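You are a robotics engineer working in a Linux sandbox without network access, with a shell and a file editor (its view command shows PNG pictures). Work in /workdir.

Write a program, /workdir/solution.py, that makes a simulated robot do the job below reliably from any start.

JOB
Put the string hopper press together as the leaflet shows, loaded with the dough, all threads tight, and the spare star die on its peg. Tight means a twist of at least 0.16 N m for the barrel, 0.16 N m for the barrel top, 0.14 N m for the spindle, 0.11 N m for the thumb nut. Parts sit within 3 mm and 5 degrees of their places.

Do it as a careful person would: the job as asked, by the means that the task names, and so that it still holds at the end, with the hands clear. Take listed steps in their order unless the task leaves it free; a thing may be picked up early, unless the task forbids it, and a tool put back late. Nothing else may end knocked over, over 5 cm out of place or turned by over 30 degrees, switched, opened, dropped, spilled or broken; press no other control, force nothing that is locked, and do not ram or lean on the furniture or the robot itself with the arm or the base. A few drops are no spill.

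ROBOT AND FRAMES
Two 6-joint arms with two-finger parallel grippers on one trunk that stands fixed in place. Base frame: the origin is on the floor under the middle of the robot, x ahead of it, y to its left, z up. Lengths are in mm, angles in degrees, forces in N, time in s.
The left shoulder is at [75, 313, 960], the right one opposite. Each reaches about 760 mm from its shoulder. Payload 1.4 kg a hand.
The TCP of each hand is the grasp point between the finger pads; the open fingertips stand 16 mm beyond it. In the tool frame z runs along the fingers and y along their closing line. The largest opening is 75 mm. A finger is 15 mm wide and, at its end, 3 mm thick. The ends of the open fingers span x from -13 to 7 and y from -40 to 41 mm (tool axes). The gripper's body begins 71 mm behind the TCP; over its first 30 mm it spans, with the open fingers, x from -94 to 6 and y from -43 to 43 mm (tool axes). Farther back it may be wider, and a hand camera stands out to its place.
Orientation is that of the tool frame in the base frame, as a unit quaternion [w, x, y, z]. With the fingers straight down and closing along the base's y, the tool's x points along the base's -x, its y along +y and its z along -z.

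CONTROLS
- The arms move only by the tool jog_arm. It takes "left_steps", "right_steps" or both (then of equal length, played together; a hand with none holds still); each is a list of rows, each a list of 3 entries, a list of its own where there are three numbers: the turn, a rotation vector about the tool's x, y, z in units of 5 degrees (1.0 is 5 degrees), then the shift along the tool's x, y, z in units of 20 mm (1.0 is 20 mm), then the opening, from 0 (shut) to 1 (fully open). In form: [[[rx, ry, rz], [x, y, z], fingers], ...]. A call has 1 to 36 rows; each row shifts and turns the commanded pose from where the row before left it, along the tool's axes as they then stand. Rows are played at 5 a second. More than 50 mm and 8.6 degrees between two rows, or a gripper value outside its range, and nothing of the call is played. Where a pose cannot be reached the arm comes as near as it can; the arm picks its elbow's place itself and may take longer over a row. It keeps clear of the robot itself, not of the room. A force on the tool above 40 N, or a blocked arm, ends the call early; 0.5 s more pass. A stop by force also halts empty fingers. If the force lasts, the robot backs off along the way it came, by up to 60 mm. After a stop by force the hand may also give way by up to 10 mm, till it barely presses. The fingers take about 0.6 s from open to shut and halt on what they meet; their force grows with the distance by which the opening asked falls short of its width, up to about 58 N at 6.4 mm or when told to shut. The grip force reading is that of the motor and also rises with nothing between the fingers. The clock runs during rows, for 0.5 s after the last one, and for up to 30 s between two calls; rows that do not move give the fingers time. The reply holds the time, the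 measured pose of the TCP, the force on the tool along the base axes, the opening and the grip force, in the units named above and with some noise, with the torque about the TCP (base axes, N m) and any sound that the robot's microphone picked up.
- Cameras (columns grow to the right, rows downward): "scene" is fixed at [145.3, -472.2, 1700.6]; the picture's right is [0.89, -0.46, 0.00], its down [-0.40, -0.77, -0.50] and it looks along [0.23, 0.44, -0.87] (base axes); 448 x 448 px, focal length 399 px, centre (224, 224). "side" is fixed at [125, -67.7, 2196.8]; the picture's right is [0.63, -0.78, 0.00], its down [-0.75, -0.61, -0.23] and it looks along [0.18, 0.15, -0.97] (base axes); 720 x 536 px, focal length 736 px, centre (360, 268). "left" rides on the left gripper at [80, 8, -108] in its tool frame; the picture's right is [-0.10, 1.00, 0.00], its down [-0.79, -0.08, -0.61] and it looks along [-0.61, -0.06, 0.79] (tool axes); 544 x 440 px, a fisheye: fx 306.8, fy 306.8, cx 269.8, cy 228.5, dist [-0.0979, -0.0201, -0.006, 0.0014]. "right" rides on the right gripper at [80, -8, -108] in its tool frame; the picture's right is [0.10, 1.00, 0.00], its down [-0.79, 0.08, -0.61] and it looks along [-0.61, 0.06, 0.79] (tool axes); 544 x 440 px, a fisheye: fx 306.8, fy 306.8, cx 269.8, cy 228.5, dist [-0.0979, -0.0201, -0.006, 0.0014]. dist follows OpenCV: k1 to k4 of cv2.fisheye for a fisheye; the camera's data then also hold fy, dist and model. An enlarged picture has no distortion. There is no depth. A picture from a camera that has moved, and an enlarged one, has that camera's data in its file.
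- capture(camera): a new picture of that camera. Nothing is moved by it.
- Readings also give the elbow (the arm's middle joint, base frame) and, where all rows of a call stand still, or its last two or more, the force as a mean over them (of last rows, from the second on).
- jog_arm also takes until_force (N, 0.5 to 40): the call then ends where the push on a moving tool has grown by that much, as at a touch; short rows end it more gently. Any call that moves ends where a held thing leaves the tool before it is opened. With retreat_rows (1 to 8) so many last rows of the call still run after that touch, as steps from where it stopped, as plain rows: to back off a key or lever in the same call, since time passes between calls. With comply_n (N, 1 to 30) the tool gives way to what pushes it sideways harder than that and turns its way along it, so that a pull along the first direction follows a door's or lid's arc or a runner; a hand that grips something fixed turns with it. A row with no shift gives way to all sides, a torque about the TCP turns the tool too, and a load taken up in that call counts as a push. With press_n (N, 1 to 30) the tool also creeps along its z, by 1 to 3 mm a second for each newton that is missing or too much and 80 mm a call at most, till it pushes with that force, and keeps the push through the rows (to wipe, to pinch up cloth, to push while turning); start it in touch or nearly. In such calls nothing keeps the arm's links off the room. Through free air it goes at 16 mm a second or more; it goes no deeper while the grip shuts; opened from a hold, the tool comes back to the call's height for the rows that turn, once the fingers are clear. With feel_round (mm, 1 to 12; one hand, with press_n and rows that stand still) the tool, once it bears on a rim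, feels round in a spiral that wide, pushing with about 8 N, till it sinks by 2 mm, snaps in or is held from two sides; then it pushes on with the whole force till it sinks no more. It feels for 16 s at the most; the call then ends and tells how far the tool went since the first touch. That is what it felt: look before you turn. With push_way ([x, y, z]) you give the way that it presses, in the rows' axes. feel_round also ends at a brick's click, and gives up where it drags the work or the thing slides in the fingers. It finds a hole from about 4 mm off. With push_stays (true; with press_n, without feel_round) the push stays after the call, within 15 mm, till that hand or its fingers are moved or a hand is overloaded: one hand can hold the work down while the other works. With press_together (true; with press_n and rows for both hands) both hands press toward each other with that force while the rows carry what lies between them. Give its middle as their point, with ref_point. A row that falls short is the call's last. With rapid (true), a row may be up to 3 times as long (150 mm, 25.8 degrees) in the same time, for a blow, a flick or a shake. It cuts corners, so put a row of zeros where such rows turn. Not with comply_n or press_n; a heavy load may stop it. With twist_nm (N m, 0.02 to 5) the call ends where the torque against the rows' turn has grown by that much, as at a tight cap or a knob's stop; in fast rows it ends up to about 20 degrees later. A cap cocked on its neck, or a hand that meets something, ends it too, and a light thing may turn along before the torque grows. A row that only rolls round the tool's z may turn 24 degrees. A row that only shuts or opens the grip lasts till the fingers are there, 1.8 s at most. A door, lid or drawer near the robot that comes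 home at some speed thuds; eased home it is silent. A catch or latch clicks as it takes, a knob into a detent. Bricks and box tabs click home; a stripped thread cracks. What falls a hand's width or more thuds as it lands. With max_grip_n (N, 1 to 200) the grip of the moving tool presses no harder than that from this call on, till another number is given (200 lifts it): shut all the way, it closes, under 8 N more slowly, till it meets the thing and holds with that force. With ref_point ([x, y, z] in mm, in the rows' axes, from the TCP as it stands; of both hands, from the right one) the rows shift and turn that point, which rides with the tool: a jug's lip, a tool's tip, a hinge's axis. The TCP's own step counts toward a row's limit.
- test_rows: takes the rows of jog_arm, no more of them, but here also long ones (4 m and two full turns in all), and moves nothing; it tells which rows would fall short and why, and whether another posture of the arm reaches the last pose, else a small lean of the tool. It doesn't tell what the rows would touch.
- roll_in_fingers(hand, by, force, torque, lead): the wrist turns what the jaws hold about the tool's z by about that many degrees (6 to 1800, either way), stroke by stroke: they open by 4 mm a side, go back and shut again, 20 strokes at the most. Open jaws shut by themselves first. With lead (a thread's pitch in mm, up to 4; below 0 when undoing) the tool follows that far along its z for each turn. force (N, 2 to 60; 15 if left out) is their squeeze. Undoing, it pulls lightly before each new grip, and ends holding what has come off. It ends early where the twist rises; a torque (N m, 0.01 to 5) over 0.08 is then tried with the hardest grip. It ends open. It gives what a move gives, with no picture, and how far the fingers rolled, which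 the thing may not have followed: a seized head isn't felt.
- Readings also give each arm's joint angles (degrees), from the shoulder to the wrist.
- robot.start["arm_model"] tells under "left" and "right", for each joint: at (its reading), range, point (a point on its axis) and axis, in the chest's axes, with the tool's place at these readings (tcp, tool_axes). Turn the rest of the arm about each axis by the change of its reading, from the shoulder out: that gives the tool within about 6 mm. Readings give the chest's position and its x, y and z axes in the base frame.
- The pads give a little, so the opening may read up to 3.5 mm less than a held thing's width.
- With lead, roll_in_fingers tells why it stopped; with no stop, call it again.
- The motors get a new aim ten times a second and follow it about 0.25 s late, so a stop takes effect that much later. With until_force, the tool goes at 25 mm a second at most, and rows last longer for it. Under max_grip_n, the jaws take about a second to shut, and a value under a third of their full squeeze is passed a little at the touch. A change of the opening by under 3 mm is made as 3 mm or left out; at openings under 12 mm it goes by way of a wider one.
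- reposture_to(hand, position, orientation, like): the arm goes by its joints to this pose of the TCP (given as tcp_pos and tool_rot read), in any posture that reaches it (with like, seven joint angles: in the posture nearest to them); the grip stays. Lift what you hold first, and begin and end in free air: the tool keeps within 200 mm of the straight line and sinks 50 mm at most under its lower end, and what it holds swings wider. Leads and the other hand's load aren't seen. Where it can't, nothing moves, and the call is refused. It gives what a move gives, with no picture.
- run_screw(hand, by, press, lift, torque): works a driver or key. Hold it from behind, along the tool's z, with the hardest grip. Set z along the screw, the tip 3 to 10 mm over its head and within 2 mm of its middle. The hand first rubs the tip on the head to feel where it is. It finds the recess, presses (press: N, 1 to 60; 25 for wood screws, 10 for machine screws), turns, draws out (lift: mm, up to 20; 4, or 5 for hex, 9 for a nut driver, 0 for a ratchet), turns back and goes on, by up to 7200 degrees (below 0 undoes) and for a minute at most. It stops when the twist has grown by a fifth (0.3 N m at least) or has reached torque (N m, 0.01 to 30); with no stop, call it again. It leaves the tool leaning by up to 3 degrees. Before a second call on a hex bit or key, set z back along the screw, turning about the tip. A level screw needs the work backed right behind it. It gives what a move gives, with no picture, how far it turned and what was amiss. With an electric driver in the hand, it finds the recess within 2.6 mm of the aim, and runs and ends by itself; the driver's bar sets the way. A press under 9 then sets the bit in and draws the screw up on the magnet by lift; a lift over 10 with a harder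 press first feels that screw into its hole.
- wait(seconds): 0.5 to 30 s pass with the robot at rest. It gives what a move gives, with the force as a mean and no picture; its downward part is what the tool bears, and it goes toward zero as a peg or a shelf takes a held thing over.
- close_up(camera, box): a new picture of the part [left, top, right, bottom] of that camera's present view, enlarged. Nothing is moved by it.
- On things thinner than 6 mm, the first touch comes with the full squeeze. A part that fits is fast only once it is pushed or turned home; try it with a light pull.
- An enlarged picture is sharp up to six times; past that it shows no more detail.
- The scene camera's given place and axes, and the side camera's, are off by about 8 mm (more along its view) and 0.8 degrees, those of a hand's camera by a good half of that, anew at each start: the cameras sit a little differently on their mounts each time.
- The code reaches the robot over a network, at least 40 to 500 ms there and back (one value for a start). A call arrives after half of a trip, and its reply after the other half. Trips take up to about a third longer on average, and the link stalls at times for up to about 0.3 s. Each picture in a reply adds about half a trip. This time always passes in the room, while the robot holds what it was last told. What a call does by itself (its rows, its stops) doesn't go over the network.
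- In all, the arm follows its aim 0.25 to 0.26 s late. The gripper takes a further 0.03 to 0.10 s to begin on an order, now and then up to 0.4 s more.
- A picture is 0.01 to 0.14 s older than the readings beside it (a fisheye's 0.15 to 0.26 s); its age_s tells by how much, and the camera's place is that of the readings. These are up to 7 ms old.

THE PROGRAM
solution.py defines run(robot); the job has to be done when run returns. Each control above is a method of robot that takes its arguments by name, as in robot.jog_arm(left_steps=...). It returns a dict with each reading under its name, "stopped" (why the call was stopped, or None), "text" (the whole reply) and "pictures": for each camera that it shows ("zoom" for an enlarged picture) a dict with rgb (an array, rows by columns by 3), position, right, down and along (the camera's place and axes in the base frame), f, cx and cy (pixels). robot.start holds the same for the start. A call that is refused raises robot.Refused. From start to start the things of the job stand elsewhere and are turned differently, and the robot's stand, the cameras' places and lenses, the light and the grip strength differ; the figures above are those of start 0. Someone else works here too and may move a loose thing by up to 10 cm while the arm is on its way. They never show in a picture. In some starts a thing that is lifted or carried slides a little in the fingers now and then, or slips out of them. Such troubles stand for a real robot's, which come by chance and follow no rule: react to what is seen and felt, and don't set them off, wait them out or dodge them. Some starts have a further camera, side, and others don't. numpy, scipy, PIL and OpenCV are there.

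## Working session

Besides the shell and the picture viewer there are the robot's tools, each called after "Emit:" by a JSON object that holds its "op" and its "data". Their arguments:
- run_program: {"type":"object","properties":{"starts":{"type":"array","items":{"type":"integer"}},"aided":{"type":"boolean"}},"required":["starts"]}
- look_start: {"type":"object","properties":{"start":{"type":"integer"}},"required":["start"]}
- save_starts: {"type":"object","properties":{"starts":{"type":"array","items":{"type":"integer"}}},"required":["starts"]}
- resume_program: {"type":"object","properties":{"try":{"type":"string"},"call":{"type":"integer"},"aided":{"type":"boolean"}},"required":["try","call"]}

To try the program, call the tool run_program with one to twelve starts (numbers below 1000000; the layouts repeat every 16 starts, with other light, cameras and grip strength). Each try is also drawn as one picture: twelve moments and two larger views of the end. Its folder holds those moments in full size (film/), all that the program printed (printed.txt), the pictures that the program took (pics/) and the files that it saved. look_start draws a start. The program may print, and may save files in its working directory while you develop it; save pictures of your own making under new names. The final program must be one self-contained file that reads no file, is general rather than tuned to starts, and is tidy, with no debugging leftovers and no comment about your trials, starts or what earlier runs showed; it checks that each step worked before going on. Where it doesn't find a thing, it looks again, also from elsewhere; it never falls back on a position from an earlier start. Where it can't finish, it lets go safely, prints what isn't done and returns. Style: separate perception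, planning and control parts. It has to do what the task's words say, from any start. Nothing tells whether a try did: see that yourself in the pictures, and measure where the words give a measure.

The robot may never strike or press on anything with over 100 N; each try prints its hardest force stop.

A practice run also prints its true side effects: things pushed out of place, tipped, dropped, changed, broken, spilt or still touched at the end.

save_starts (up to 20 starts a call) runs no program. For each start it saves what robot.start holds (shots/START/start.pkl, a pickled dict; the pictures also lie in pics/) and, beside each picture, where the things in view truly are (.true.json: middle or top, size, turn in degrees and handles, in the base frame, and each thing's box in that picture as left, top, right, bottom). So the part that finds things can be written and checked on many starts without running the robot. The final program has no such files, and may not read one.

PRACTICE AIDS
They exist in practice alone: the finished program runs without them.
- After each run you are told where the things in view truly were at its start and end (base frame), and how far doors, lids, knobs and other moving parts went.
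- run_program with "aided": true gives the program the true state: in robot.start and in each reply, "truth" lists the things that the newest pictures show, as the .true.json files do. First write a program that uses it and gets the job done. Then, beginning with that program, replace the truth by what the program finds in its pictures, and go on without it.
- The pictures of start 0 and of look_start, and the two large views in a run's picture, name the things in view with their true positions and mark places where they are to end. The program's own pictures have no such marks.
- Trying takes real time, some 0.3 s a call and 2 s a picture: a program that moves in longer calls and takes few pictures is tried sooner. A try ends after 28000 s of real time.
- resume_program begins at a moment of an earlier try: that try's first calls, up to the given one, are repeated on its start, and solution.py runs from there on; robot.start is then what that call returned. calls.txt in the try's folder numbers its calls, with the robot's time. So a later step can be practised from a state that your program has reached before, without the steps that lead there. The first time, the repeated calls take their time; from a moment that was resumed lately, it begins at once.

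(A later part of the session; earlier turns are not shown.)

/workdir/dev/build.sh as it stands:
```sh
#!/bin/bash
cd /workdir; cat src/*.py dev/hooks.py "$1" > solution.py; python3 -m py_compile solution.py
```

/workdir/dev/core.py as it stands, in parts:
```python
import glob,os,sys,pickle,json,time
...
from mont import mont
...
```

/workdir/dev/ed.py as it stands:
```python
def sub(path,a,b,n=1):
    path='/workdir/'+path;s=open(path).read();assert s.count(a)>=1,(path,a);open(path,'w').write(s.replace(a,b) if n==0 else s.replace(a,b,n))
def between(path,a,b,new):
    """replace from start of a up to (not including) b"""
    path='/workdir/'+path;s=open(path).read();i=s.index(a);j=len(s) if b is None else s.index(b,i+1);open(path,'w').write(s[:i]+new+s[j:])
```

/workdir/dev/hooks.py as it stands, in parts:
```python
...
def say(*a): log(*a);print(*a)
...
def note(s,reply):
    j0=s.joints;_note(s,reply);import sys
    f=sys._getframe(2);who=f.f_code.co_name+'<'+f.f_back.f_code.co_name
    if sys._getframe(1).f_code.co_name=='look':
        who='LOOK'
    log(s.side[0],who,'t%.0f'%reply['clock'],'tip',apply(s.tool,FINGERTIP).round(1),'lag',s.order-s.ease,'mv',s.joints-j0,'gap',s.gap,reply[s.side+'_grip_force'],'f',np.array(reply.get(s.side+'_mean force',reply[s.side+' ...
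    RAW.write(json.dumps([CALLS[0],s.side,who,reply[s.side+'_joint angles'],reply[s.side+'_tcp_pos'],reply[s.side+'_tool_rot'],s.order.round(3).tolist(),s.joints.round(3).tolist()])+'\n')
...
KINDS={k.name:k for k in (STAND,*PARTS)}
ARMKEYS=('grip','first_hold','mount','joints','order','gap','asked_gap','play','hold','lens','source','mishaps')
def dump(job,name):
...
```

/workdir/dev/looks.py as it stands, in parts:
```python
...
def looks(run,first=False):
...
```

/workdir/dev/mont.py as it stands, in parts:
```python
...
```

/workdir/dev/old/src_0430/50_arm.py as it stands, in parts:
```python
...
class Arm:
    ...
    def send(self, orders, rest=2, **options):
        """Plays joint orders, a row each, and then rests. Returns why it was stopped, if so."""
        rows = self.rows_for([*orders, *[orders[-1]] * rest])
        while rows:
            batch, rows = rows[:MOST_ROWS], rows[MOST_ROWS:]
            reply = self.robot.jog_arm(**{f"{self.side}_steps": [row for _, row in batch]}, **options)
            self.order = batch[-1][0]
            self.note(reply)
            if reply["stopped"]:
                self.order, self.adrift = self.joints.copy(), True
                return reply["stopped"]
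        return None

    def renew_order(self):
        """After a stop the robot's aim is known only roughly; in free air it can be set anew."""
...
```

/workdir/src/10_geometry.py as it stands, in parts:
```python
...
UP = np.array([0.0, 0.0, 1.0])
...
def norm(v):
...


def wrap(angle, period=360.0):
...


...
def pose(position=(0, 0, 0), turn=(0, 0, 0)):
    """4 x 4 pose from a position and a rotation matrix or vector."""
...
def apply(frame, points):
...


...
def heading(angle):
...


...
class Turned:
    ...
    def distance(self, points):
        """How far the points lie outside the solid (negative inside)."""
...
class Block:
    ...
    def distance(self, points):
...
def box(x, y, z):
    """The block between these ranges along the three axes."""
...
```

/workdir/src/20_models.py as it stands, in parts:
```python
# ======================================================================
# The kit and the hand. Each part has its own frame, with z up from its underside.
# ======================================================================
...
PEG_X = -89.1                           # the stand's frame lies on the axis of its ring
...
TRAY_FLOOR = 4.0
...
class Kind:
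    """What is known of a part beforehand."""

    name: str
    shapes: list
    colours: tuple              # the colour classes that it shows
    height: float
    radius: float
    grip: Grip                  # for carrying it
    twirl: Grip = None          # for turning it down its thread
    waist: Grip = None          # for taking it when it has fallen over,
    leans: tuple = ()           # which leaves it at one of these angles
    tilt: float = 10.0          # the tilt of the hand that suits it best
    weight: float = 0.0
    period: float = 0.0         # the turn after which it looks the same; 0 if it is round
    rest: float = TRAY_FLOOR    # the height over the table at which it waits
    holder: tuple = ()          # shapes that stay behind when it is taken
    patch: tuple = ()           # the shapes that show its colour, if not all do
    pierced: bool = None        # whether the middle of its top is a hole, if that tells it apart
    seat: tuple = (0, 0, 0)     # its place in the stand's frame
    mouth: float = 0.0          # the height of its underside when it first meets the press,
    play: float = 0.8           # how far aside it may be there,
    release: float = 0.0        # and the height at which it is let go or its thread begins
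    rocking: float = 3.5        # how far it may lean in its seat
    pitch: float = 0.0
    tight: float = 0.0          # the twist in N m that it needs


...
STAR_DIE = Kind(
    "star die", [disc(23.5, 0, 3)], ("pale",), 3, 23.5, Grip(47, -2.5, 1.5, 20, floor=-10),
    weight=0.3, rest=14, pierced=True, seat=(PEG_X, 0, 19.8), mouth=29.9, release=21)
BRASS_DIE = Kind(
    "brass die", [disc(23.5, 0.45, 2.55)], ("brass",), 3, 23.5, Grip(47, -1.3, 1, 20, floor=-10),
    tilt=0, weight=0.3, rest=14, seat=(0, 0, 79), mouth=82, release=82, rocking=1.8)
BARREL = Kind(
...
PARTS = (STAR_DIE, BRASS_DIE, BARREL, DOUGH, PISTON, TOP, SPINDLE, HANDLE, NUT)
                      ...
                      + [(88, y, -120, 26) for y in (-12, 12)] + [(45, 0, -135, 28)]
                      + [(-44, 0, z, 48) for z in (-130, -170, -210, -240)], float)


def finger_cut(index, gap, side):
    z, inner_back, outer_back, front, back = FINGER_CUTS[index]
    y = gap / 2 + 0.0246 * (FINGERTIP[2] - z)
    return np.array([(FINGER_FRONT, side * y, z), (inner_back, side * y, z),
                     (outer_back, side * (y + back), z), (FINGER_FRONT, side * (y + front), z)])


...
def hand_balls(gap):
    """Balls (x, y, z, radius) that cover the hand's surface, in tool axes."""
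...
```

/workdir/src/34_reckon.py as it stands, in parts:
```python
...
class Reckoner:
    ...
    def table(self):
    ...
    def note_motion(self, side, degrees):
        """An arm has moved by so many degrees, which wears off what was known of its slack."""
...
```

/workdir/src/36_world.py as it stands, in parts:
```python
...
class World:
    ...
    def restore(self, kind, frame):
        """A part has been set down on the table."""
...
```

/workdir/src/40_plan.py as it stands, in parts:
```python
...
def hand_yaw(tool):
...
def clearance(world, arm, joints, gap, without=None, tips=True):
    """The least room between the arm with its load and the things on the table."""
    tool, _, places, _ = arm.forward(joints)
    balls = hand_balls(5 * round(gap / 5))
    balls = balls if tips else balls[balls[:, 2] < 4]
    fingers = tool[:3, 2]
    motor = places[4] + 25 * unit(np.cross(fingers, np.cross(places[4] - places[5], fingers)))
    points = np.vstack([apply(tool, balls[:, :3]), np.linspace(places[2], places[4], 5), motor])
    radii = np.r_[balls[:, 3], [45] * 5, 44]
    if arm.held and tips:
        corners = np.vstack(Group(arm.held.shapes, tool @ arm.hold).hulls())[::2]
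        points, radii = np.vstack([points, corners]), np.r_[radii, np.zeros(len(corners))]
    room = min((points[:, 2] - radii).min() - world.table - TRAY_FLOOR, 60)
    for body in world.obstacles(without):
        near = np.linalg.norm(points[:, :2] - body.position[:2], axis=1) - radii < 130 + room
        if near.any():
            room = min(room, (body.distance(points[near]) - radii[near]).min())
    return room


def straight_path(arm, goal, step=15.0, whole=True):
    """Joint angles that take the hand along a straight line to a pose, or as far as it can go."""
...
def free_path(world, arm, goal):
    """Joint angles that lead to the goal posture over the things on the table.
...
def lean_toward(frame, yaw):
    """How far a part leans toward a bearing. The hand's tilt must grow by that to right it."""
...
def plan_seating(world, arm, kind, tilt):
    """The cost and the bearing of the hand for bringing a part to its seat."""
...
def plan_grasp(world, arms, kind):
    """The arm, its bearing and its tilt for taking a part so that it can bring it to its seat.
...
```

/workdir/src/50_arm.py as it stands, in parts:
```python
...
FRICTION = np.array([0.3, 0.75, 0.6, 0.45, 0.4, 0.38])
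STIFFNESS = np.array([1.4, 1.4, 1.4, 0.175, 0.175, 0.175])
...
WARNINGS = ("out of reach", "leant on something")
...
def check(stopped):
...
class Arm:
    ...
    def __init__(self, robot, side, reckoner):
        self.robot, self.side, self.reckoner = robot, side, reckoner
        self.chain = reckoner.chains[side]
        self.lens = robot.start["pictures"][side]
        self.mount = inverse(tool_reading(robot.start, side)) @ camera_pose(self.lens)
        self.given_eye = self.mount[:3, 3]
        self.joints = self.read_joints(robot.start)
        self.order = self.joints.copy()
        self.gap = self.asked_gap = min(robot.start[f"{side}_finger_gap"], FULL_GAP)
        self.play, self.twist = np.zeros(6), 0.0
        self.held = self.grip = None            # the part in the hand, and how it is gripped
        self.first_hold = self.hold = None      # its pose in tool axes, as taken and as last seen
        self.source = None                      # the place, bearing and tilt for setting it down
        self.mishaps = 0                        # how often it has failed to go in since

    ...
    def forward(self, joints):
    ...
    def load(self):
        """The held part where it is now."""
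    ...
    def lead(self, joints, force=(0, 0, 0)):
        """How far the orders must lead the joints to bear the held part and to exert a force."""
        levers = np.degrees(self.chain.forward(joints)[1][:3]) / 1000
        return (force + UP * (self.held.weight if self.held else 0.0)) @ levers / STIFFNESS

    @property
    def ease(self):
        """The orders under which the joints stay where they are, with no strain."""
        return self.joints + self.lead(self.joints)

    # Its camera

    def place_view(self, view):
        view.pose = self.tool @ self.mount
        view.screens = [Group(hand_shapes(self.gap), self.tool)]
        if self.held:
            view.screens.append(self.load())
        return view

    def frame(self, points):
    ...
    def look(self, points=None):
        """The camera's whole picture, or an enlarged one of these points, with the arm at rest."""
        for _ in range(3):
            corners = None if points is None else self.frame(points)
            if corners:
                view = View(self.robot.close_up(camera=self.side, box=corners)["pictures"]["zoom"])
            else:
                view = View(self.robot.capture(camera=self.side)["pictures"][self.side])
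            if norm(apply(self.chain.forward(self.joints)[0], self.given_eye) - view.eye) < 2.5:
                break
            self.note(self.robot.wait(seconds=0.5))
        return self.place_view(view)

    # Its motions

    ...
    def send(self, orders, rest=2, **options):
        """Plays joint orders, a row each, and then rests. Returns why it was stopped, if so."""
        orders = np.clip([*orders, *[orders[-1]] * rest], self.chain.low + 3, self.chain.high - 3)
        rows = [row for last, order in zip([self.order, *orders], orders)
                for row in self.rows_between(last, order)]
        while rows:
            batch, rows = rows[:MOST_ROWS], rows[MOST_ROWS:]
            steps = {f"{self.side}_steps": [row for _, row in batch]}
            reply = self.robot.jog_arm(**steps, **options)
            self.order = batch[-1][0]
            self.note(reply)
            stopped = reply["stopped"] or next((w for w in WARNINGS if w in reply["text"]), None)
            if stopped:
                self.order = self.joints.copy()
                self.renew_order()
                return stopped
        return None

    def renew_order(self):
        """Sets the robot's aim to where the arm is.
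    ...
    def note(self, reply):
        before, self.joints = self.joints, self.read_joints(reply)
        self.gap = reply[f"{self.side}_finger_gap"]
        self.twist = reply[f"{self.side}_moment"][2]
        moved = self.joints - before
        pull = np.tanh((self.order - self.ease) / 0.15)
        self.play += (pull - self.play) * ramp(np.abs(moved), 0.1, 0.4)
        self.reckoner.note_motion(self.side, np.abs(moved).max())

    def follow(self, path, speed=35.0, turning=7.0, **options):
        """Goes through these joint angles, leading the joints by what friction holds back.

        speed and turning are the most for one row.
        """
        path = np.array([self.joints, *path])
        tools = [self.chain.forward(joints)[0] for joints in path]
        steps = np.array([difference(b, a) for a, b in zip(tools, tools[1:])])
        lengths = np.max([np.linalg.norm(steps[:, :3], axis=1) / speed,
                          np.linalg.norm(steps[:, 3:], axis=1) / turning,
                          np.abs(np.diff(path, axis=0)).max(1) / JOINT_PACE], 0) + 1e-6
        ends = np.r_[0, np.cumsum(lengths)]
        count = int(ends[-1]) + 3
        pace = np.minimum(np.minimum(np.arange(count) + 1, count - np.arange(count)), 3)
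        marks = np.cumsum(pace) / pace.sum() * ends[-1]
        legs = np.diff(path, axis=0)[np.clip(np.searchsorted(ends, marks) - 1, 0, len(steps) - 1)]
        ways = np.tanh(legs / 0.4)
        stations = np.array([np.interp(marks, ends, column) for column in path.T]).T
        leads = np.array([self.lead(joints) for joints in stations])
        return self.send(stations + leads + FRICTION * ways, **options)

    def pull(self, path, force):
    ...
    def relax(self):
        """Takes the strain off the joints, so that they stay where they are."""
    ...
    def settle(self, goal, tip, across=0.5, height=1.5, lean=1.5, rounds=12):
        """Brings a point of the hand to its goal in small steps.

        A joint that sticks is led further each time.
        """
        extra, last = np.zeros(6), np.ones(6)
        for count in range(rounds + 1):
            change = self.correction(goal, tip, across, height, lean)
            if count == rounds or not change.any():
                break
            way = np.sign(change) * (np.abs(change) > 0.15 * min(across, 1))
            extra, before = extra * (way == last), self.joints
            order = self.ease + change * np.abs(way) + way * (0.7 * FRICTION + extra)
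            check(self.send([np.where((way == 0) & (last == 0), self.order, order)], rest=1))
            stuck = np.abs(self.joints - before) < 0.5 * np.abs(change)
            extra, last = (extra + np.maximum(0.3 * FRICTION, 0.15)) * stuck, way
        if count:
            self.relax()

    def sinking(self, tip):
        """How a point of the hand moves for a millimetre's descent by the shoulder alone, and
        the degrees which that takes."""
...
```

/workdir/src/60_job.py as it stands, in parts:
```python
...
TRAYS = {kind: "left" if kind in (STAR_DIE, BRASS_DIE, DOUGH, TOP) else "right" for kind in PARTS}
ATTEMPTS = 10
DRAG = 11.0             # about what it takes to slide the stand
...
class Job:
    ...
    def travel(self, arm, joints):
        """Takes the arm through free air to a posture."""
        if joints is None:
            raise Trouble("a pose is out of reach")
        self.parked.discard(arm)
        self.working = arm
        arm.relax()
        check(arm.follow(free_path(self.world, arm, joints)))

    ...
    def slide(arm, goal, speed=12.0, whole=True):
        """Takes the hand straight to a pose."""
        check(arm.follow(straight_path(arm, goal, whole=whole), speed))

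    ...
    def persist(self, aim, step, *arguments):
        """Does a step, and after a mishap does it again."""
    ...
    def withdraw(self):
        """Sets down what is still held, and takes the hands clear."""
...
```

```bash
cd /workdir && sed -n '/^\[548\]/,/^\[612\]/p' runs/062_start48/dev.log | grep "^\[[0-9]*\] [lr] " | sed 's/ gap.*f \[/ f [/; s/ m \[.*//; s/settle<line_up/s/; s/ t[0-9]* / /' | cut -c1-150 | head -52;  grep "^\[\(560\)," runs/062_start48/raw.log | cut -c1-100
```

```text
[549] r follow<slide tip [371.9  81.  979.2] lag [ 0.15 -1.14  0.98 -0.75  0.34  0.4 ] mv [ 0.01 -1.41  4.48 -3.73  0.26  0.48] f [7.6 6.2 3.1]
[551] r sink<enter tip [373.4  81.4 972.1] lag [0.07 1.12 0.1  0.17 0.01 0.05] mv [-0.07  0.98 -0.1  -0.18 -0.01 -0.05] f [0.5 0.2 2.2]
[554] r follow<slide tip [372.2  81.4 967.9] lag [ 0.07 -1.24  1.15 -0.86 -0.13  0.13] mv [ 0.06 -1.36  3.32 -2.71  0.01  0.05] f [8.5 7.9 3.4]
[556] r sink<enter tip [372.5  81.8 962.7] lag [-0.02  1.22  0.21 -0.   -0.01 -0.02] mv [ 0.02  0.8  -0.21 -0.    0.01  0.02] f [-6.6 -6.8 -1.7]
[558] r sink<enter tip [373.4  82.2 965.7] lag [ 0.05 -1.14  0.32 -0.17  0.01  0.03] mv [-0.05 -0.1  -0.32  0.18 -0.01 -0.03] f [ 2.7  2.6 -0.4]
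[559] r s tip [373.8  80.8 965.6] lag [ 0.16 -0.91  0.01  0.4  -0.44  0.17] mv [-0.16 -0.01 -0.01  0.24 -0.09 -0.17] f [-4.6 -4.6 -4.9]
[560] r s tip [370.2  82.3 965.7] lag [-0.05 -1.09  0.05  0.15 -0.66  0.16] mv [ 0.21 -0.01 -0.04  0.31 -0.41  0.01] f [-0.6  0.3 -3.3]
[561] r s tip [372.2  81.1 967.1] lag [ 0.04 -1.13  0.05  0.09  0.28  0.06] mv [-0.09 -0.21  0.   -0.09  0.5   0.1 ] f [ 4.   4.1 -0.1]
[562] r relax<settle tip [373.2  81.  968.2] lag [ 0.12 -0.08  0.34 -0.16  0.1   0.03] mv [-0.12  0.08 -0.34  0.16 -0.1  -0.03] f [1.8 3.6 0.6]
[563] r s tip [370.9  81.9 968.2] lag [-0.01 -0.02  0.01  0.23 -0.05  0.01] mv [ 0.01  0.02 -0.01  0.19 -0.68 -0.01] f [-2.4 -1.9 -2.3]
[564] r s tip [371.7  81.6 968.3] lag [ 0.05 -0.05  0.08  0.01  0.45  0.  ] mv [-0.06  0.03 -0.08 -0.    0.09  0.  ] f [-10.   -8.5  -5.9]
[565] r relax<settle tip [372.2  82.3 969.8] lag [-0.01  0.03  0.22  0.   -0.   -0.02] mv [ 0.01 -0.03 -0.22  0.    0.    0.02] f [-3.5 -3.4 -3.6]
[567] r s tip [371.6  82.2 971.6] lag [-0.09  0.01  0.36 -0.23  0.31 -0.01] mv [ 0.09 -0.01 -0.36  0.23  0.37  0.01] f [4.  3.9 2.2]
[568] r s tip [371.7  80.7 970.9] lag [-0.02 -0.01  0.33  0.23  0.38  0.05] mv [-0.07  0.02  0.03  0.24  0.14 -0.06] f [ 0.1 -0.3 -0.9]
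[569] r relax<settle tip [371.4  81.3 971.8] lag [-0.07 -0.04  0.23 -0.13  0.01 -0.05] mv [ 0.07  0.04 -0.23  0.13 -0.01  0.05] f [-6.8 -5.3 -3.8]
[571] r sink<enter tip [372.4  81.9 963.8] lag [-0.    1.28  0.32 -0.09  0.02  0.02] mv [ 0.    1.19 -0.32  0.08 -0.02 -0.02] f [-4.1 -3.9  0.6]
[573] r sink<enter tip [373.3  82.4 966.6] lag [ 0.04 -1.13  0.3  -0.12 -0.01 -0.  ] mv [-0.04 -0.11 -0.3   0.12  0.01  0.  ] f [-1.1 -0.9 -2.9]
[574] r s tip [371.8  83.7 965.7] lag [-0.16 -1.18  0.95 -0.36 -0.33 -0.24] mv [-0.43 -0.42  0.93 -0.47 -1.98 -4.12] f [3.7 4.6 1.5]
[575] r s tip [371.5  82.2 968. ] lag [-0.06 -0.94  0.12  0.25  0.38 -0.14] mv [ 0.06 -0.29 -0.12  0.46  0.35  0.14] f [4.7 4.5 1.3]
[576] r relax<settle tip [371.3  82.4 968.6] lag [-0.01 -0.1   0.29 -0.22  0.08  0.07] mv [ 0.01  0.1  -0.29  0.22 -0.08 -0.07] f [-2.7 -1.7 -2. ]
[577] r s tip [371.   82.6 968.8] lag [-0.05  0.02  0.    0.42  0.54  0.04] mv [ 0.05 -0.02 -0.    0.01  0.01 -0.04] f [1.2 1.2 0.6]
[578] r s tip [371.5  81.1 969.2] lag [-0.07  0.    0.25  0.12  0.32 -0.04] mv [ 0.02  0.02 -0.25  0.44  0.5   0.08] f [1.8 1.1 0.6]
[579] r relax<settle tip [371.   81.4 969.2] lag [-0.07 -0.02  0.04 -0.05 -0.01  0.  ] mv [ 0.07  0.02 -0.04  0.05  0.01 -0.  ] f [-3.4 -2.3 -2.8]
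[581] r s tip [371.6  81.1 968.9] lag [-0.06  0.02 -0.01 -0.02 -0.64 -0.02] mv [ 0.06 -0.02  0.01  0.02 -0.09  0.02] f [-2.  -2.3 -1.7]
[582] r s tip [371.6  81.2 969. ] lag [-0.07  0.02  0.   -0.01 -0.62 -0.03] mv [ 0.01 -0.   -0.01 -0.01 -0.    0.  ] f [-1.6 -1.1 -1.4]
[583] r relax<settle tip [371.8  81.8 969.6] lag [-0.06 -0.04  0.17 -0.02 -0.1   0.01] mv [ 0.06  0.04 -0.17  0.03  0.1  -0.01] f [-6.1 -6.7 -5. ]
[585] r sink<enter tip [373.2  82.3 964.3] lag [ 0.06  1.32  0.24  0.08  0.03 -0.02] mv [-0.06  0.9  -0.24 -0.09 -0.03  0.01] f [-2.9 -2.8  1.2]
[587] r sink<enter tip [373.7  82.9 966.7] lag [ 0.   -1.02  0.12  0.06  0.09 -0.02] mv [-0.   -0.21 -0.11 -0.06 -0.09  0.02] f [ 0.3  0.6 -2.3]
[588] r s tip [373.3  81.8 966.7] lag [ 0.31 -0.68  0.39 -0.06  0.57  0.5 ] mv [ 0.36 -2.74  4.79 -4.6   1.92  5.77] f [5.9 5.  2.8]
[589] r s tip [371.   82.2 966.8] lag [ 0.13 -1.05  0.94 -0.76  0.27  0.51] mv [ 0.57 -0.37  0.46 -0.35  1.46  2.29] f [4.4 2.1 0.3]
[590] r s tip [371.3  81.7 966.9] lag [ 0.05 -1.01  0.04 -0.08  0.44  0.  ] mv [-0.05  0.   -0.04  0.08  0.04 -0.  ] f [-1.1 -0.8 -3.2]
[591] r s tip [372.2  83.4 970.6] lag [ 0.01 -0.81 -0.02  0.39  0.04  0.02] mv [ 0.03 -0.4   0.06 -0.46 -0.04 -0.02] f [4.9 3.9 1.1]
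[592] r relax<settle tip [372.4  82.6 970.3] lag [ 0.06 -0.1   0.15 -0.24 -0.04 -0.02] mv [-0.06  0.1  -0.15  0.24  0.04  0.02] f [-7.4 -7.6 -6.2]
[593] r s tip [371.8  81.9 970.3] lag [ 0.01  0.02  0.04  0.36  0.01 -0.01] mv [-0.01 -0.02 -0.04  0.27 -0.01  0.01] f [-1.8 -2.3 -3.2]
[594] r relax<settle tip [371.6  82.9 973.1] lag [-0.11  0.03  0.53 -0.27 -0.09  0.01] mv [ 0.11 -0.03 -0.53  0.28  0.09 -0.01] f [2.9 2.1 0.6]
[596] r s tip [370.8  81.3 970.9] lag [0.03 0.67 0.08 0.1  0.46 0.01] mv [-0.03  0.33 -0.08  0.52  0.11 -0.01] f [-1.6 -1.8 -0.2]
[597] r s tip [371.   81.5 968.4] lag [ 0.03  0.47  0.05  0.08  0.01 -0.  ] mv [ 0.    0.31  0.03 -0.08 -0.01  0.01] f [-0.7 -1.5 -0.6]
[598] r relax<settle tip [370.8  81.6 968.9] lag [-0.03  0.    0.09 -0.09 -0.03 -0.03] mv [ 0.03 -0.   -0.09  0.09  0.03  0.03] f [-1.6 -2.9 -3.6]
[599] r s tip [371.4  81.2 968.8] lag [ 0.08 -0.01  0.    0.01  0.46  0.09] mv [-0.08  0.01 -0.   -0.01 -0.02 -0.09] f [-1.9 -3.2 -2.6]
[600] r relax<settle tip [371.2  81.4 968.8] lag [-0.03 -0.    0.    0.01 -0.   -0.08] mv [ 0.03  0.   -0.   -0.01  0.    0.08] f [-3.5 -3.4 -3.1]
[602] r sink<enter tip [371.9  81.6 963.3] lag [0.06 1.32 0.18 0.05 0.01 0.04] mv [-0.06  0.78 -0.18 -0.05 -0.01 -0.04] f [-4.5 -4.6  0.6]
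[604] r sink<enter tip [372.5  82.1 965.7] lag [ 0.07 -1.15  0.24 -0.06  0.   -0.02] mv [-0.07 -0.09 -0.24  0.06 -0.    0.02] f [-0.8 -0.8 -2.9]
[605] r follow<slide tip [370.5  83.5 970. ] lag [-0.3   0.39  0.03  0.14 -0.49 -0.58] mv [ -1.21   2.27  -4.75   5.38  -5.91 -12.19] f [-7.1 -5.5 -4.
[606] r s tip [371.2  81.9 970.6] lag [-0.05  0.02  0.27  0.15  0.35 -0.1 ] mv [ 0.05 -0.02 -0.27  0.41  0.51  0.11] f [-1.1 -1.  -1.1]
[607] r relax<settle tip [370.9  82.3 970.7] lag [-0.06 -0.03  0.07 -0.04  0.01  0.03] mv [ 0.06  0.03 -0.07  0.04 -0.01 -0.03] f [-4.6 -3.7 -3.5]
[609] r sink<enter tip [372.4  82.9 964.2] lag [ 0.08  1.19  0.6  -0.17  0.09  0.06] mv [-0.08  1.16 -0.61  0.16 -0.09 -0.06] f [-5.4 -4.3  0.3]
[611] r sink<enter tip [372.6  83.3 967.1] lag [ 0.04 -1.18  0.39 -0.24  0.02 -0.01] mv [-0.04 -0.05 -0.39  0.24 -0.02  0.01] f [-1.1 -0.6 -2.8]
[612] r s tip [373.5  83.3 965.2] lag [ 0.31 -1.44  1.58 -1.06  0.87  0.58] mv [ 0.35 -1.65  3.22 -3.52  1.73  5.68] f [6.5 5.  2.8]
[560, "right", "settle<line_up", [46.1, 33.1, 0.0, 63.0, 57.0, 70.9, -31.1], [374.9, 74.6, 984.7], [
```

```bash
cd /workdir/dev && cat > t31.py <<'E'
import re,glob,numpy as np
np.set_printoptions(precision=2,suppress=True,linewidth=170)
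pat=re.compile(r'^\[(\d+)\] ([lr]) (\S+) t\d+ tip \[[^]]*\] lag \[([^]]*)\] mv \[([^]]*)\]')
seqs=[]
for f in sorted(glob.glob('/workdir/runs/0[56][2345]_*/dev.log')):
    if f.split('/')[-2][:3] not in('054','055','062') or '062_start36' in f: continue
    S={'l':[],'r':[]}
    for l in open(f):
        m=pat.match(l)
        if m: S[m[2]].append((m[3],np.array(m[4].split(),float),np.array(m[5].split(),float)))
    seqs+=S.values()
def typ(w): return 'follow' if w.startswith('follow') else 'settle' if w.startswith('settle') else 'relax' if w=='relax<settle' else None
for t in('follow','settle','relax'):
    for lo,hi in((.2,.6),(.6,2),(2,999)):
        L=np.array([(l,m) for s in seqs for w,l,m in s if typ(w)==t]);ok=(abs(L[:,1])>lo)&(abs(L[:,1])<=hi)
        if ok.sum()>20: print(t,lo,ok.sum(0),'f',(L[:,0]*np.sign(L[:,1])*ok).sum(0)/np.maximum(ok.sum(0),1),'b',(L[:,0]*ok).sum(0)/np.maximum(ok.sum(0),1))
F=np.array([0.3,0.75,0.6,0.45,0.4,0.38])
def sim(g,dec,k,kf):
    E=np.zeros(6);N=np.zeros(6);U=[]
    for s in seqs:
        b=np.zeros(6)
        for w,l,m in s:
            t=typ(w)
            if t=='relax': U.append((b.copy(),m))
            b*=np.exp(-abs(m).max()/dec)
            if t:
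                ok=abs(m)>.2;r=(l-np.sign(m)*F*(kf if t=='follow' else k)-b)*ok
                if t=='settle': E+=r*r;N+=ok
                b+=g*r
    U=np.array(U);un=abs(U[:,1])>.2
    return np.sqrt(E/N),(-np.sign(U[:,1])*U[:,0]*un).sum(0)/np.maximum(un.sum(0),1),U[:,0].std(0)
for a in((0,40,.8,1),(.2,40,.8,1),(.35,40,.8,1),(.35,150,.8,1),(.5,40,.8,1),(.35,15,.8,1),(.35,40,1,1),(.2,150,1,1)): print(a,*sim(*a))
E
python3 t31.py
```

```text
follow 0.2 [231  98 119  36 271 258] f [0.03 0.75 0.49 0.37 0.18 0.22] b [ 0.27 -0.27 -0.27  0.02 -0.01 -0.01]
follow 0.6 [179 396 372 172 420 296] f [0.2  0.86 0.45 0.27 0.1  0.17] b [ 0.27 -0.42 -0.08 -0.19  0.01 -0.02]
follow 2 [ 997 1492 1530 1866  589  762] f [0.3  0.58 0.56 0.43 0.47 0.5 ] b [ 0.05  0.12 -0.1  -0.   -0.01  0.15]
settle 0.2 [ 80 225 259 780 641  50] f [ 0.14  0.68 -0.25  0.2   0.31  0.16] b [ 0.05  0.09  0.15 -0.26  0.02  0.04]
settle 0.6 [ 34  91  70 298 236  38] f [0.27 0.88 0.04 0.15 0.36 0.31] b [-0.03 -0.33  0.27 -0.16 -0.02 -0.04]
settle 2 [ 3 40 91 62 12 32] f [0.07 0.85 0.56 0.63 0.54 0.41] b [ 0.01 -0.25  0.18 -0.54  0.27  0.2 ]
relax 0.2 [  7   8  79 101   6   3] f [-0.24 -0.26 -0.34 -0.35 -0.24 -0.22] b [-0.11 -0.21 -0.04 -0.17 -0.   -0.22]
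relax 0.6 [ 0  0 11 27  0  0] f [ 0.    0.   -0.77 -1.07  0.    0.  ] b [ 0.    0.    0.09 -1.01  0.    0.  ]
(0, 40, 0.8, 1) [0.24 0.43 0.81 0.51 0.18 0.23] [0. 0. 0. 0. 0. 0.] [0. 0. 0. 0. 0. 0.]
(0.2, 40, 0.8, 1) [0.24 0.41 0.63 0.36 0.18 0.22] [0.02 0.29 0.37 0.47 0.09 0.15] [0.04 0.14 0.24 0.25 0.07 0.06]
(0.35, 40, 0.8, 1) [0.24 0.42 0.65 0.38 0.19 0.23] [0.02 0.3  0.44 0.52 0.12 0.2 ] [0.07 0.2  0.3  0.29 0.09 0.09]
(0.35, 150, 0.8, 1) [0.29 0.44 0.7  0.39 0.2  0.26] [0.02 0.33 0.48 0.54 0.13 0.25] [0.12 0.23 0.37 0.31 0.11 0.18]
(0.5, 40, 0.8, 1) [0.25 0.44 0.68 0.4  0.2  0.25] [0.01 0.3  0.48 0.53 0.14 0.23] [0.09 0.25 0.36 0.32 0.11 0.12]
(0.35, 15, 0.8, 1) [0.24 0.41 0.65 0.38 0.19 0.23] [0.02 0.26 0.4  0.47 0.11 0.15] [0.06 0.17 0.27 0.26 0.08 0.08]
(0.35, 40, 1, 1) [0.27 0.41 0.73 0.44 0.21 0.26] [0.02 0.31 0.48 0.52 0.13 0.22] [0.07 0.19 0.32 0.29 0.1  0.09]
(0.2, 150, 1, 1) [0.31 0.41 0.76 0.44 0.2  0.27] [0.02 0.35 0.45 0.53 0.12 0.22] [0.11 0.18 0.34 0.3  0.09 0.15]
```

```bash
cd /workdir/dev && cat > t32.py <<'E'
from core import *
import collections
KINDS={k.name:k for k in PARTS}
S=collections.defaultdict(list)
for path in sorted(glob.glob('/workdir/runs/0[56][2345]_*/looks.pkl')):
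    if path.split('/')[-2][:3] not in('054','055','062'): continue
    f=open(path,'rb');L={}
    while True:
        try: r=pickle.load(f)
        except EOFError: break
        L[r['n']]=r
    L=list(L.values())
    for p,r in zip(L,L[1:]):
        if not r['held'] or p['held']!=r['held']: continue
        k=KINDS[r['held']];out=[]
        for q in (p,r):
            body=q['tool']@q['hold'];seat=apply(q['stand'],(*k.seat[:2],0));e=body[:3,3]-seat;y=hand_yaw(q['tool'])
            out.append([e@heading(y),e@heading(y+90),e[2]-k.mouth,lean_toward(body,y)])
        if 1<out[0][2]<8 and norm(out[0][:2])<3 and out[1][2]<out[0][2]-1.5 and r['n']-p['n']==2:
            S[k.name,out[1][2]<-.45*min(k.mouth-k.release,6)].append(out)
for k,v in sorted(S.items()):
    a=np.array(v);print(k,len(v),'before',a[:,0].mean(0),a[:,0,:2].std(0),'after',a[:,1].mean(0),a[:,1,:2].std(0))
print(np.array(S['barrel',False]).reshape(-1,8).round(1)[:24]);print(np.array(S['barrel',True]).reshape(-1,8).round(1))
E
python3 t32.py
```

```text
('barrel', np.False_) 17 before [ 0.48 -0.36  4.04  0.13] [0.64 0.63] after [-1.53  1.41 -1.24  0.68] [0.65 0.84]
('barrel', np.True_) 12 before [ 0.58 -1.3   3.69  0.07] [0.39 0.35] after [ 0.16  0.17 -5.22  0.26] [0.41 0.23]
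('barrel top', np.False_) 1 before [ 0.01 -0.78  5.07  0.24] [0. 0.] after [-0.63 -0.24 -1.47  0.65] [0. 0.]
('barrel top', np.True_) 15 before [ 0.19 -1.04  4.19  0.27] [0.32 0.38] after [ 0.05 -0.   -3.67  0.09] [0.07 0.05]
('cross handle', np.True_) 18 before [-0.15  0.17  3.51  0.28] [0.43 0.32] after [ 0.08 -0.02 -6.23  1.47] [0.69 0.58]
('dough', np.True_) 17 before [ 0.93 -0.19  4.15 -0.11] [0.43 0.32] after [-2.45 -0.09 -7.22  2.1 ] [0.71 0.37]
('piston', np.True_) 14 before [0.55 0.11 3.31 0.13] [0.36 0.36] after [-2.03  0.16 -8.47  1.48] [0.2  0.26]
('spindle', np.False_) 3 before [-0.65  0.39  1.7   0.03] [0.69 0.71] after [-0.83  0.77 -1.5   0.1 ] [0.59 0.51]
('spindle', np.True_) 12 before [-0.09  0.08  3.32  0.  ] [0.51 0.47] after [-0.15  0.32 -3.27  0.34] [0.57 0.37]
('star die', np.True_) 15 before [ 1.56 -0.15  4.18  0.06] [0.54 1.49] after [-0.86  0.09 -6.24  0.73] [0.5  0.47]
('thumb nut', np.True_) 12 before [-0.15  0.2   4.08 -0.27] [0.42 0.36] after [-0.09 -0.1  -4.26  0.27] [0.29 0.14]
[[ 1.3 -1.4  5.9  0.4 -0.8  0.5 -2.2  1. ]
 [ 0.2 -0.3  2.7  0.7 -1.8  1.2 -1.1  1. ]
 [-0.2  0.4  2.5  0.1 -2.7  2.7 -1.1  0.6]
 [ 0.3 -0.7  3.5 -0.1 -1.6  1.3 -1.4  0.4]
 [-0.6  0.2  4.1 -0.1 -2.7  1.7 -0.8  0.5]
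 [ 0.4 -1.4  5.2 -0.  -1.   0.2 -1.6  0.5]
 [-0.6  0.9  3.3  0.7 -1.5  2.1 -0.7  1.1]
 [ 0.1 -0.4  3.2  0.4 -1.1  0.8 -1.3  0.9]
 [ 0.1 -0.1  1.3  0.4 -1.6  2.1 -1.3  0.9]
 [ 0.2 -1.3  3.5  0.4 -0.5  0.6 -2.5  0.4]
 [ 0.5 -0.3  3.3  0.1 -1.9  1.5 -1.1  0.7]
 [ 1.4 -0.1  4.8  0.  -0.8  1.4 -1.5  0.6]
 [ 1.5 -0.6  5.2 -0.  -0.9  1.1 -1.6  0.6]
 [ 1.4 -0.4  4.8 -0.2 -2.2  1.5 -0.5  0.7]
 [ 0.7 -0.7  4.5 -0.6 -0.9  0.9 -1.9 -0.1]
 [ 0.9 -0.7  4.4  0.  -2.1  0.8 -0.7  0.8]
 [ 0.5  0.6  6.5  0.1 -1.8  3.7  0.2  0.8]]
[[ 0.2 -1.2  2.   0.  -0.1 -0.  -6.6  1.1]
 [ 1.  -2.1  6.9  0.6 -0.2  0.3 -4.8  0.8]
 [ 0.8 -1.4  4.7 -0.6  0.   0.3 -5.5 -0. ]
 [ 0.8 -1.5  3.2  0.1  0.4 -0.1 -7.1 -0.2]
 [ 0.9 -1.   3.2 -0.2  0.5  0.6 -4.8  0.1]
 [ 0.3 -1.   2.2 -0.  -0.5  0.1 -3.   0.2]
 [ 0.2 -0.9  2.1  0.3  0.7 -0.1 -5.4 -0.3]
 [ 0.9 -0.9  3.6  0.1  0.1  0.1 -4.8  0.1]
 [ 0.3 -1.4  2.7  0.9  0.1  0.5 -4.6  0.9]
 [ 0.  -1.1  2.9 -0.3  0.8 -0.  -6.7  0.1]
 [ 1.3 -1.7  6.  -0.   0.4  0.1 -4.   0.4]
 [ 0.3 -1.5  4.9 -0.1 -0.4  0.4 -5.5 -0.1]]
```

```bash
cd /workdir && cat > /tmp/e.py <<'E'
import sys; sys.path.insert(0,'/workdir/dev')
from ed import *
A='src/50_arm.py'
sub(A,'''        self.play, self.twist = np.zeros(6), 0.0
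''','''        self.play, self.twist = np.zeros(6), 0.0
        self.bias = np.zeros(6)                 # the lead that the joints need near this posture
''')
sub(A,'''        levers = np.degrees(self.chain.forward(joints)[1][:3]) / 1000
        return (force + UP * (self.held.weight if self.held else 0.0)) @ levers / STIFFNESS
''','''        levers = np.degrees(self.chain.forward(joints)[1][:3]) / 1000
        weight = self.held.weight if self.held else 0.0
        return (force + UP * weight) @ levers / STIFFNESS + self.bias
''')
sub(A,'''    # Its camera
''','''    def learn_bias(self, ways):
        """Learns from how far the joints, having gone these ways, rest short of their orders."""
        surplus = self.order - self.ease - 0.85 * FRICTION * np.sign(ways)
        self.bias = np.clip(self.bias + 0.25 * surplus * np.abs(ways), -1.2, 1.2)

    # Its camera
''')
sub(A,'''                break
            self.note(self.robot.wait(seconds=0.5))
        return self.place_view(view)
''','''                break
            before = self.joints
            self.note(self.robot.wait(seconds=0.5))
            if np.abs(self.joints - before).max() < 0.1:
                break
        return self.place_view(view)
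''')
sub(A,'''            stopped = reply["stopped"] or next((w for w in WARNINGS if w in reply["text"]), None)
            if stopped:
                self.order = self.joints.copy()
                self.renew_order()
''','''            if reply["stopped"]:
                self.order = self.joints.copy()
            stopped = reply["stopped"] or next((w for w in WARNINGS if w in reply["text"]), None)
            if stopped:
                self.renew_order()
''')
sub(A,'''        self.reckoner.note_motion(self.side, np.abs(moved).max())
''','''        self.bias *= np.exp(-np.abs(moved).max() / 40)
        self.reckoner.note_motion(self.side, np.abs(moved).max())
''')
sub(A,'''    def follow(self, path, speed=35.0, turning=7.0, **options):''','''    def follow(self, path, speed=35.0, turning=7.0):''')
sub(A,'''        return self.send(stations + leads + FRICTION * ways, **options)
''','''        check(self.send(stations + leads + FRICTION * ways))
        self.learn_bias(ways[-1])
''')
sub('src/60_job.py','check(arm.follow(free_path(self.world, arm, joints)))','arm.follow(free_path(self.world, arm, joints))')
sub('src/60_job.py','check(arm.follow(straight_path(arm, goal, whole=whole), speed))','arm.follow(straight_path(arm, goal, whole=whole), speed)')
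sub(A,'''            check(self.send([np.where((way == 0) & (last == 0), self.order, order)], rest=1))
''','''            check(self.send([np.where((way == 0) & (last == 0), self.order, order)], rest=1))
            self.learn_bias(self.ways_since(before))
''')
sub(A,'''        if count:
            self.relax()
''','''        if count:
            before = self.joints
            self.relax()
            self.learn_bias(self.ways_since(before))
''')
sub(A,'''    def learn_bias(self, ways):''','''    def ways_since(self, joints):
        """Which way each joint has moved from these angles, if it has."""
        return np.sign(self.joints - joints) * (np.abs(self.joints - joints) > 0.2)

    def learn_bias(self, ways):''')
sub('src/20_models.py','''def finger_cut(''','''def finger_cut(''')
sub('src/20_models.py','''                      + [(-44, 0, z, 48) for z in (-130, -170, -210, -240)], float)
''','''                      + [(-44, 0, z, 48) for z in (-130, -170, -210, -240)], float)
TRUNK = box((-80, 160), (-390, 390), (0, 900))      # with the shelf that the arms stand on
''')
sub('src/20_models.py','# The kit and the hand.','# The kit and the robot.')
sub('src/40_plan.py','''    """The least room between the arm with its load and the things on the table."""''','''    """The least room between the arm with its load and the table, its things or the trunk."""''')
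sub('src/40_plan.py','''    room = min((points[:, 2] - radii).min() - world.table - TRAY_FLOOR, 60)
''','''    room = min((points[:, 2] - radii).min() - world.table - TRAY_FLOOR,
               (TRUNK.distance(points) - radii).min(), 60)
''')
sub('src/60_job.py','ATTEMPTS = 10','ATTEMPTS = 14')
sub('src/20_models.py','''    weight=0.3, rest=14, pierced=True,''','''    leans=(22,), weight=0.3, rest=14, pierced=True,
   ''')
sub('src/20_models.py','''    tilt=0, weight=0.3, rest=14, seat''','''    leans=(22,), tilt=0, weight=0.3, rest=14,
    seat''')
sub('dev/hooks.py',"'source','mishaps')","'source','mishaps','bias')")
sub('dev/hooks.py',"'lag',s.order-s.ease,'mv',s.joints-j0,","'lag',s.order-s.ease,'mv',s.joints-j0,'b',s.bias.round(1),")
E
python3 /tmp/e.py && grep -n -A4 "^STAR_DIE\|^BRASS_DIE" src/20_models.py; grep -n "follow(" src/*.py; cat dev/t22.py | head -30; cat dev/res.sh; cat dev/x62.py
```

```text
95:STAR_DIE = Kind(
96-    "star die", [disc(23.5, 0, 3)], ("pale",), 3, 23.5, Grip(47, -2.5, 1.5, 20, floor=-10),
97-    leans=(22,), weight=0.3, rest=14, pierced=True,
98-    seat=(PEG_X, 0, 19.8), mouth=29.9, release=21)
99:BRASS_DIE = Kind(
100-    "brass die", [disc(23.5, 0.45, 2.55)], ("brass",), 3, 23.5, Grip(47, -1.3, 1, 20, floor=-10),
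101-    leans=(22,), tilt=0, weight=0.3, rest=14,
102-    seat=(0, 0, 79), mouth=82, release=82, rocking=1.8)
103-BARREL = Kind(
src/50_arm.py:183:    def follow(self, path, speed=35.0, turning=7.0):
src/60_job.py:43:        arm.follow(free_path(self.world, arm, joints))
src/60_job.py:48:        arm.follow(straight_path(arm, goal, whole=whole), speed)
from core import *
KINDS={k.name:k for k in (STAND,*PARTS)}
def load(path):
    d=pickle.load(open(path,'rb'))
    class R: start=d['start']
    job=Job(R);w=job.world;r=w.reckoner;r.errors,r.covariance,r.stand=d['rk'];w.bare=d['bare'];w.loose={KINDS[k]:v for k,v in d['loose'].items()}
    w.fitted={KINDS[k]:v for k,v in d['fitted'].items()};w.homes={KINDS[k]:v for k,v in d.get('homes',{}).items()}
    for h in SIDES:
        for k,v in d['arms'][h][0].items(): k in ('mount','joints','order','play') and setattr(job.arms[h],k,v)
    return job
if __name__=='__main__':
    job=load('/workdir/runs/056_start35/cp0628_take_top.pkl');w=job.world
    a=job.arms['left'];print(a.chain.low,a.chain.high)
    print({k.name:v.round() for k,v in w.homes.items()})
    for arm in job.arms.values():
      for place in w.level_places(TOP):
        print(arm.side,place.round(),round(norm((place-arm.foot)[:2])))
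        for dy in (-120,-105,-90,-60,0,60,90,105,120):
            ok=[t for t in range(-60,66,5) if rate_posture(w,arm,place+UP*26,outward(arm,place)+dy,t,75,35,TOP)<np.inf]
            print('  ',dy,ok and (min(ok),max(ok)),end='')
        print()
#!/bin/bash
# usage: dev/res.sh runs/X/cpNNNN_....pkl [last part word]  -> solution.py goes on from that checkpoint
cat > /workdir/dev/res_driver.py <<P
@guarded
def run(robot):
    job=restore(robot,'/workdir/$1');last='$2'
    todo=[k for k in PARTS if k not in job.world.fitted]
    if '_place_' in '$1': todo=[list(job.world.fitted)[-1]]+todo
    try:
        if '_prepare_' in '$1': job.draw_stand_near()
        for k in todo:
            job.world.tried.clear();job.persist('to fit the '+k.name,job.fit,k)
            if last and k.name.endswith(last): break
    except (Trouble,robot.Refused) as t: say('Stopped',t)
    job.withdraw();say('calls',CALLS[0])
P
/workdir/dev/build.sh dev/res_driver.py
@guarded
def run(robot):
    global ATTEMPTS;ATTEMPTS=4
    job=restore(robot,'/workdir/runs/057_start35/cp0766_fit_top.pkl' if os.path.exists('/workdir/runs/057_start35/cp0766_fit_top.pkl') else '/workdir/runs/057_start35/cp0765_fit_top.pkl');w=job.world
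    k=SPINDLE
    def go():
        if k not in w.loose: job.locate(k)
        topple(job,k,turn=80,side=-1)
    try:
        job.persist('topple',go);w.tried.clear()
        job.persist('fit '+k.name,job.fit,k)
    except (Trouble,robot.Refused) as t: say('Stopped',k.name,t);job.step_back(job.working)
    job.withdraw();say('calls',CALLS[0])
```

```bash
cd /workdir && python3 - <<'E'
import sys; sys.path.insert(0,'/workdir/dev')
from ed import *
sub('src/20_models.py','''    leans=(22,), weight=0.3, rest=14, pierced=True,
    seat=(PEG_X, 0, 19.8), mouth=29.9, release=21)''','''    leans=(22,), weight=0.3, rest=14, pierced=True, seat=(PEG_X, 0, 19.8), mouth=29.9, release=21)''')
sub('src/20_models.py','''    leans=(22,), tilt=0, weight=0.3, rest=14,
    seat=(0, 0, 79), mouth=82, release=82, rocking=1.8)''','''    leans=(22,), tilt=0, weight=0.3, rest=14, seat=(0, 0, 79), mouth=82, release=82, rocking=1.8)''')
sub('src/20_models.py','''    leans: tuple = ()           # which leaves it at one of these angles''','''    leans: tuple = ()           # the angles at which it may come to rest after a fall''')
sub('src/20_models.py','''# for taking it when it has fallen over,''','''# for taking it when it has fallen over''')
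E
awk 'length>100{print FILENAME":"FNR": "length}' src/*.py; cd dev; cat > t33.py <<'E'
from t22 import *
for run in sorted(glob.glob('/workdir/runs/062_*'))+sorted(glob.glob('/workdir/runs/055_*')):
    job=load(glob.glob(run+'/cp*draw_stand_near*')[0]);w=job.world
    rows=[json.loads(l) for l in open(run+'/raw.log')];B=hand_balls(50)
    c=[((TRUNK.distance(apply(job.arms[q[1]].forward(np.array(q[7]))[0],B[:,:3]))-B[:,3]).min(),q[0],q[2]) for q in rows[::2]]
    out=[]
    for k in PARTS:
        if k not in w.loose: w.fitted[k]=pose(k.seat);continue
        g=plan_grasp(w,job.arms.values(),k)
        if g:
            a,yaw,tilt=g;cs,y=plan_seating(w,a,k,tilt);out.append('%s%d/%d'%(a.side[0],tilt,cs)+('/%d'%wrap(y) if k is STAR_DIE else ''))
        else: out.append('NONE')
        w.fitted[k]=pose(k.seat);del w.loose[k]
    print(run[-11:],'trunk %d %s %s'%min(c),*out)
E
python3 t33.py
```

```text
062_start36 trunk -19 96 follow<travel l10/6/-113 l0/2 l30/0 l10/0 l10/3 l10/0 r45/4 l25/5 l20/0
062_start40 trunk 29 112 relax<travel l15/3/0 l5/4 r20/5 l20/0 r20/9 l10/2 r35/4 r35/4 r40/4
062_start41 trunk 6 72 follow<slide l10/4/36 l0/2 r10/3 l10/0 r10/8 l10/0 r25/4 r25/5 r30/4
062_start43 trunk 25 104 follow<slide l15/3/10 l0/2 l35/0 l10/0 l10/3 l10/0 r45/6 l35/4 l25/0
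062_start48 trunk 44 14 relax<travel l10/0/-29 l0/2 r20/3 l15/0 r15/9 l15/0 r35/3 r30/5 r35/4
062_start49 trunk -1 581 settle<take l10/7/53 l0/2 r10/0 l10/0 r10/3 l10/0 r10/2 r10/8 r15/3
062_start54 trunk -1 1192 relax<settle l10/0/-35 l0/2 r35/3 l15/0 l15/5 l10/0 r45/3 r40/6 r45/5
062_start58 trunk 38 76 relax<travel l10/5/7 l10/6 r10/0 l20/0 r10/3 l20/3 r10/1 r10/4 r15/2
055_start33 trunk -2 111 relax<settle l10/7/53 l0/2 r10/0 l10/0 r10/3 l10/0 r10/1 r10/7 r15/2
055_start34 trunk 24 14 relax<travel l10/1/-59 l0/3 r15/4 l25/0 r15/9 l15/0 r35/3 r30/5 r35/4
055_start35 trunk 97 92 relax<travel l15/0/-30 l10/8 r30/4 l20/1 r25/10 l30/1 r40/4 r35/3 r45/4
055_start37 trunk 6 412 set_gap<step_back l15/3/-82 l5/6 r15/0 l15/1 r10/3 l10/4 r15/2 r15/7 r20/3
055_start38 trunk 40 327 relax<travel l10/0/-36 l0/2 r35/2 l15/0 l15/5 l10/0 r40/5 r40/5 r45/4
055_start39 trunk 67 90 relax<travel l25/0/-39 l5/6 r20/0 l15/0 r10/4 l15/2 r20/2 r15/8 r25/3
```

```bash
cd /workdir && ls runs/062_start36/cp* && sed -n '622,627p' runs/062_start36/calls.txt | cut -c1-100; cat > dev/x63.py <<'E'
@guarded
def run(robot):
    job=restore(robot,'/workdir/runs/062_start36/cp0094_take_die.pkl');w=job.world
    arm=job.arms['left'];arm.held=None;arm.asked_gap=69;arm.note(job.robot.wait(seconds=0.5));arm.bias*=0;arm.order=arm.joints.copy();arm.renew_order()
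    try:
        for k in PARTS[:3]:
            w.tried.clear();job.persist('to fit the '+k.name,job.fit,k)
    except (Trouble,robot.Refused) as t: say('Stopped',t)
    job.withdraw();say('calls',CALLS[0])
E
dev/build.sh dev/x63.py
```

```text
runs/062_start36/cp0065_prepare_.pkl
runs/062_start36/cp0083_draw_stand_near_.pkl
runs/062_start36/cp0094_take_die.pkl
622 661.6 s reposture_to
623 663.0 s jog_arm
624 665.0 s jog_arm
625 665.8 s reposture_to
626 670.1 s jog_arm
627 670.2 s capture
```

Emit:
{"op": "resume_program", "data": {"try": "062_start36", "call": 625, "aided": true}}

```text
start 36: the program ran to its end; ended at 1187 s after 293 calls; force stops 1, the hardest at 40 N; side effects: none; picture: runs/063_start36/film.png
truly, at the start (base frame, mm): press stand middle [437.0, 146.0, 761.0], turned 25.0 degrees; brass die middle [367.0, 351.0, 735.0], turned -89.0 degrees; star die middle [366.0, 456.0, 735.0], turned -89.0 degrees; dough roll middle [430.0, 410.0, 751.0], turned -108.0 degrees; piston middle [365.0, -53.0, 736.0], turned -90.0 degrees; cross handle middle [440.0, -104.0, 731.0], turned -90.0 degrees; barrel middle [520.0, -54.0, 765.0], turned -90.0 degrees; barrel top middle [526.0, 357.0, 742.0], turned -63.0 degrees; spindle middle [519.0, -159.0, 769.0], turned -90.0 degrees; thumb nut middle [364.0, -158.0, 736.0], turned -90.0 degrees; parts tray middle [431.0, 412.0, 727.0], turned -89.0 degrees; parts tray middle [439.0, -114.0, 733.0], turned -90.0 degrees; leaflet middle [771.0, 58.0, 853.0], turned -98.0 degrees
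truly, at the end (base frame, mm): press stand middle [358.0, 132.0, 761.0], turned 20.0 degrees; brass die middle [367.0, 348.0, 735.0], turned -89.0 degrees; star die middle [374.0, 439.0, 734.0], turned -78.0 degrees; dough roll middle [430.0, 407.0, 751.0], turned -107.0 degrees; piston middle [365.0, -53.0, 736.0], turned -90.0 degrees; cross handle middle [440.0, -104.0, 731.0], turned -90.0 degrees; barrel middle [520.0, -54.0, 765.0], turned -90.0 degrees; barrel top middle [526.0, 356.0, 742.0], turned -62.0 degrees; spindle middle [519.0, -159.0, 769.0], turned -90.0 degrees; thumb nut middle [364.0, -158.0, 736.0], turned -90.0 degrees; parts tray middle [431.0, 409.0, 727.0], turned -89.0 degrees; parts tray middle [439.0, -114.0, 733.0], turned -90.0 degrees; yellow t-shirt middle [482.0, 750.0, 742.0], its own corners (two of the hem, then the upper outer ends) [[431.0, 727.0, 723.0], [486.0, 756.0, 722.0], [515.0, 688.0, 721.0], [438.0, 865.0, 721.0]], the middle of its top edge [528.0, 785.0, 722.0], 22% lying open
Attempt 1 to fit the star die failed: the star die is not where it was.
Attempt 2 to fit the star die failed: the star die is not where it was.
Attempt 3 to fit the star die failed: the star die is not to be seen.
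Attempt 4 to fit the star die failed: the star die is not in its seat.
Attempt 5 to fit the star die failed: the star die is not to be seen.
Attempt 6 to fit the star die failed: the star die is not in its seat.
Attempt 7 to fit the star die failed: the star die is not to be seen.
Attempt 8 to fit the star die failed: the star die is not in its seat.
Attempt 9 to fit the star die failed: the star die is not to be seen.
Attempt 10 to fit the star die failed: the star die is not in its seat.
Attempt 11 to fit the star die failed: the star die is not to be seen.
Attempt 12 to fit the star die failed: the star die is not in its seat.
Attempt 13 to fit the star die failed: the star die is not to be seen.
Attempt 14 to fit the star die failed: the star die is not in its seat.
Stopped it was not possible to fit the star die
calls 387
```

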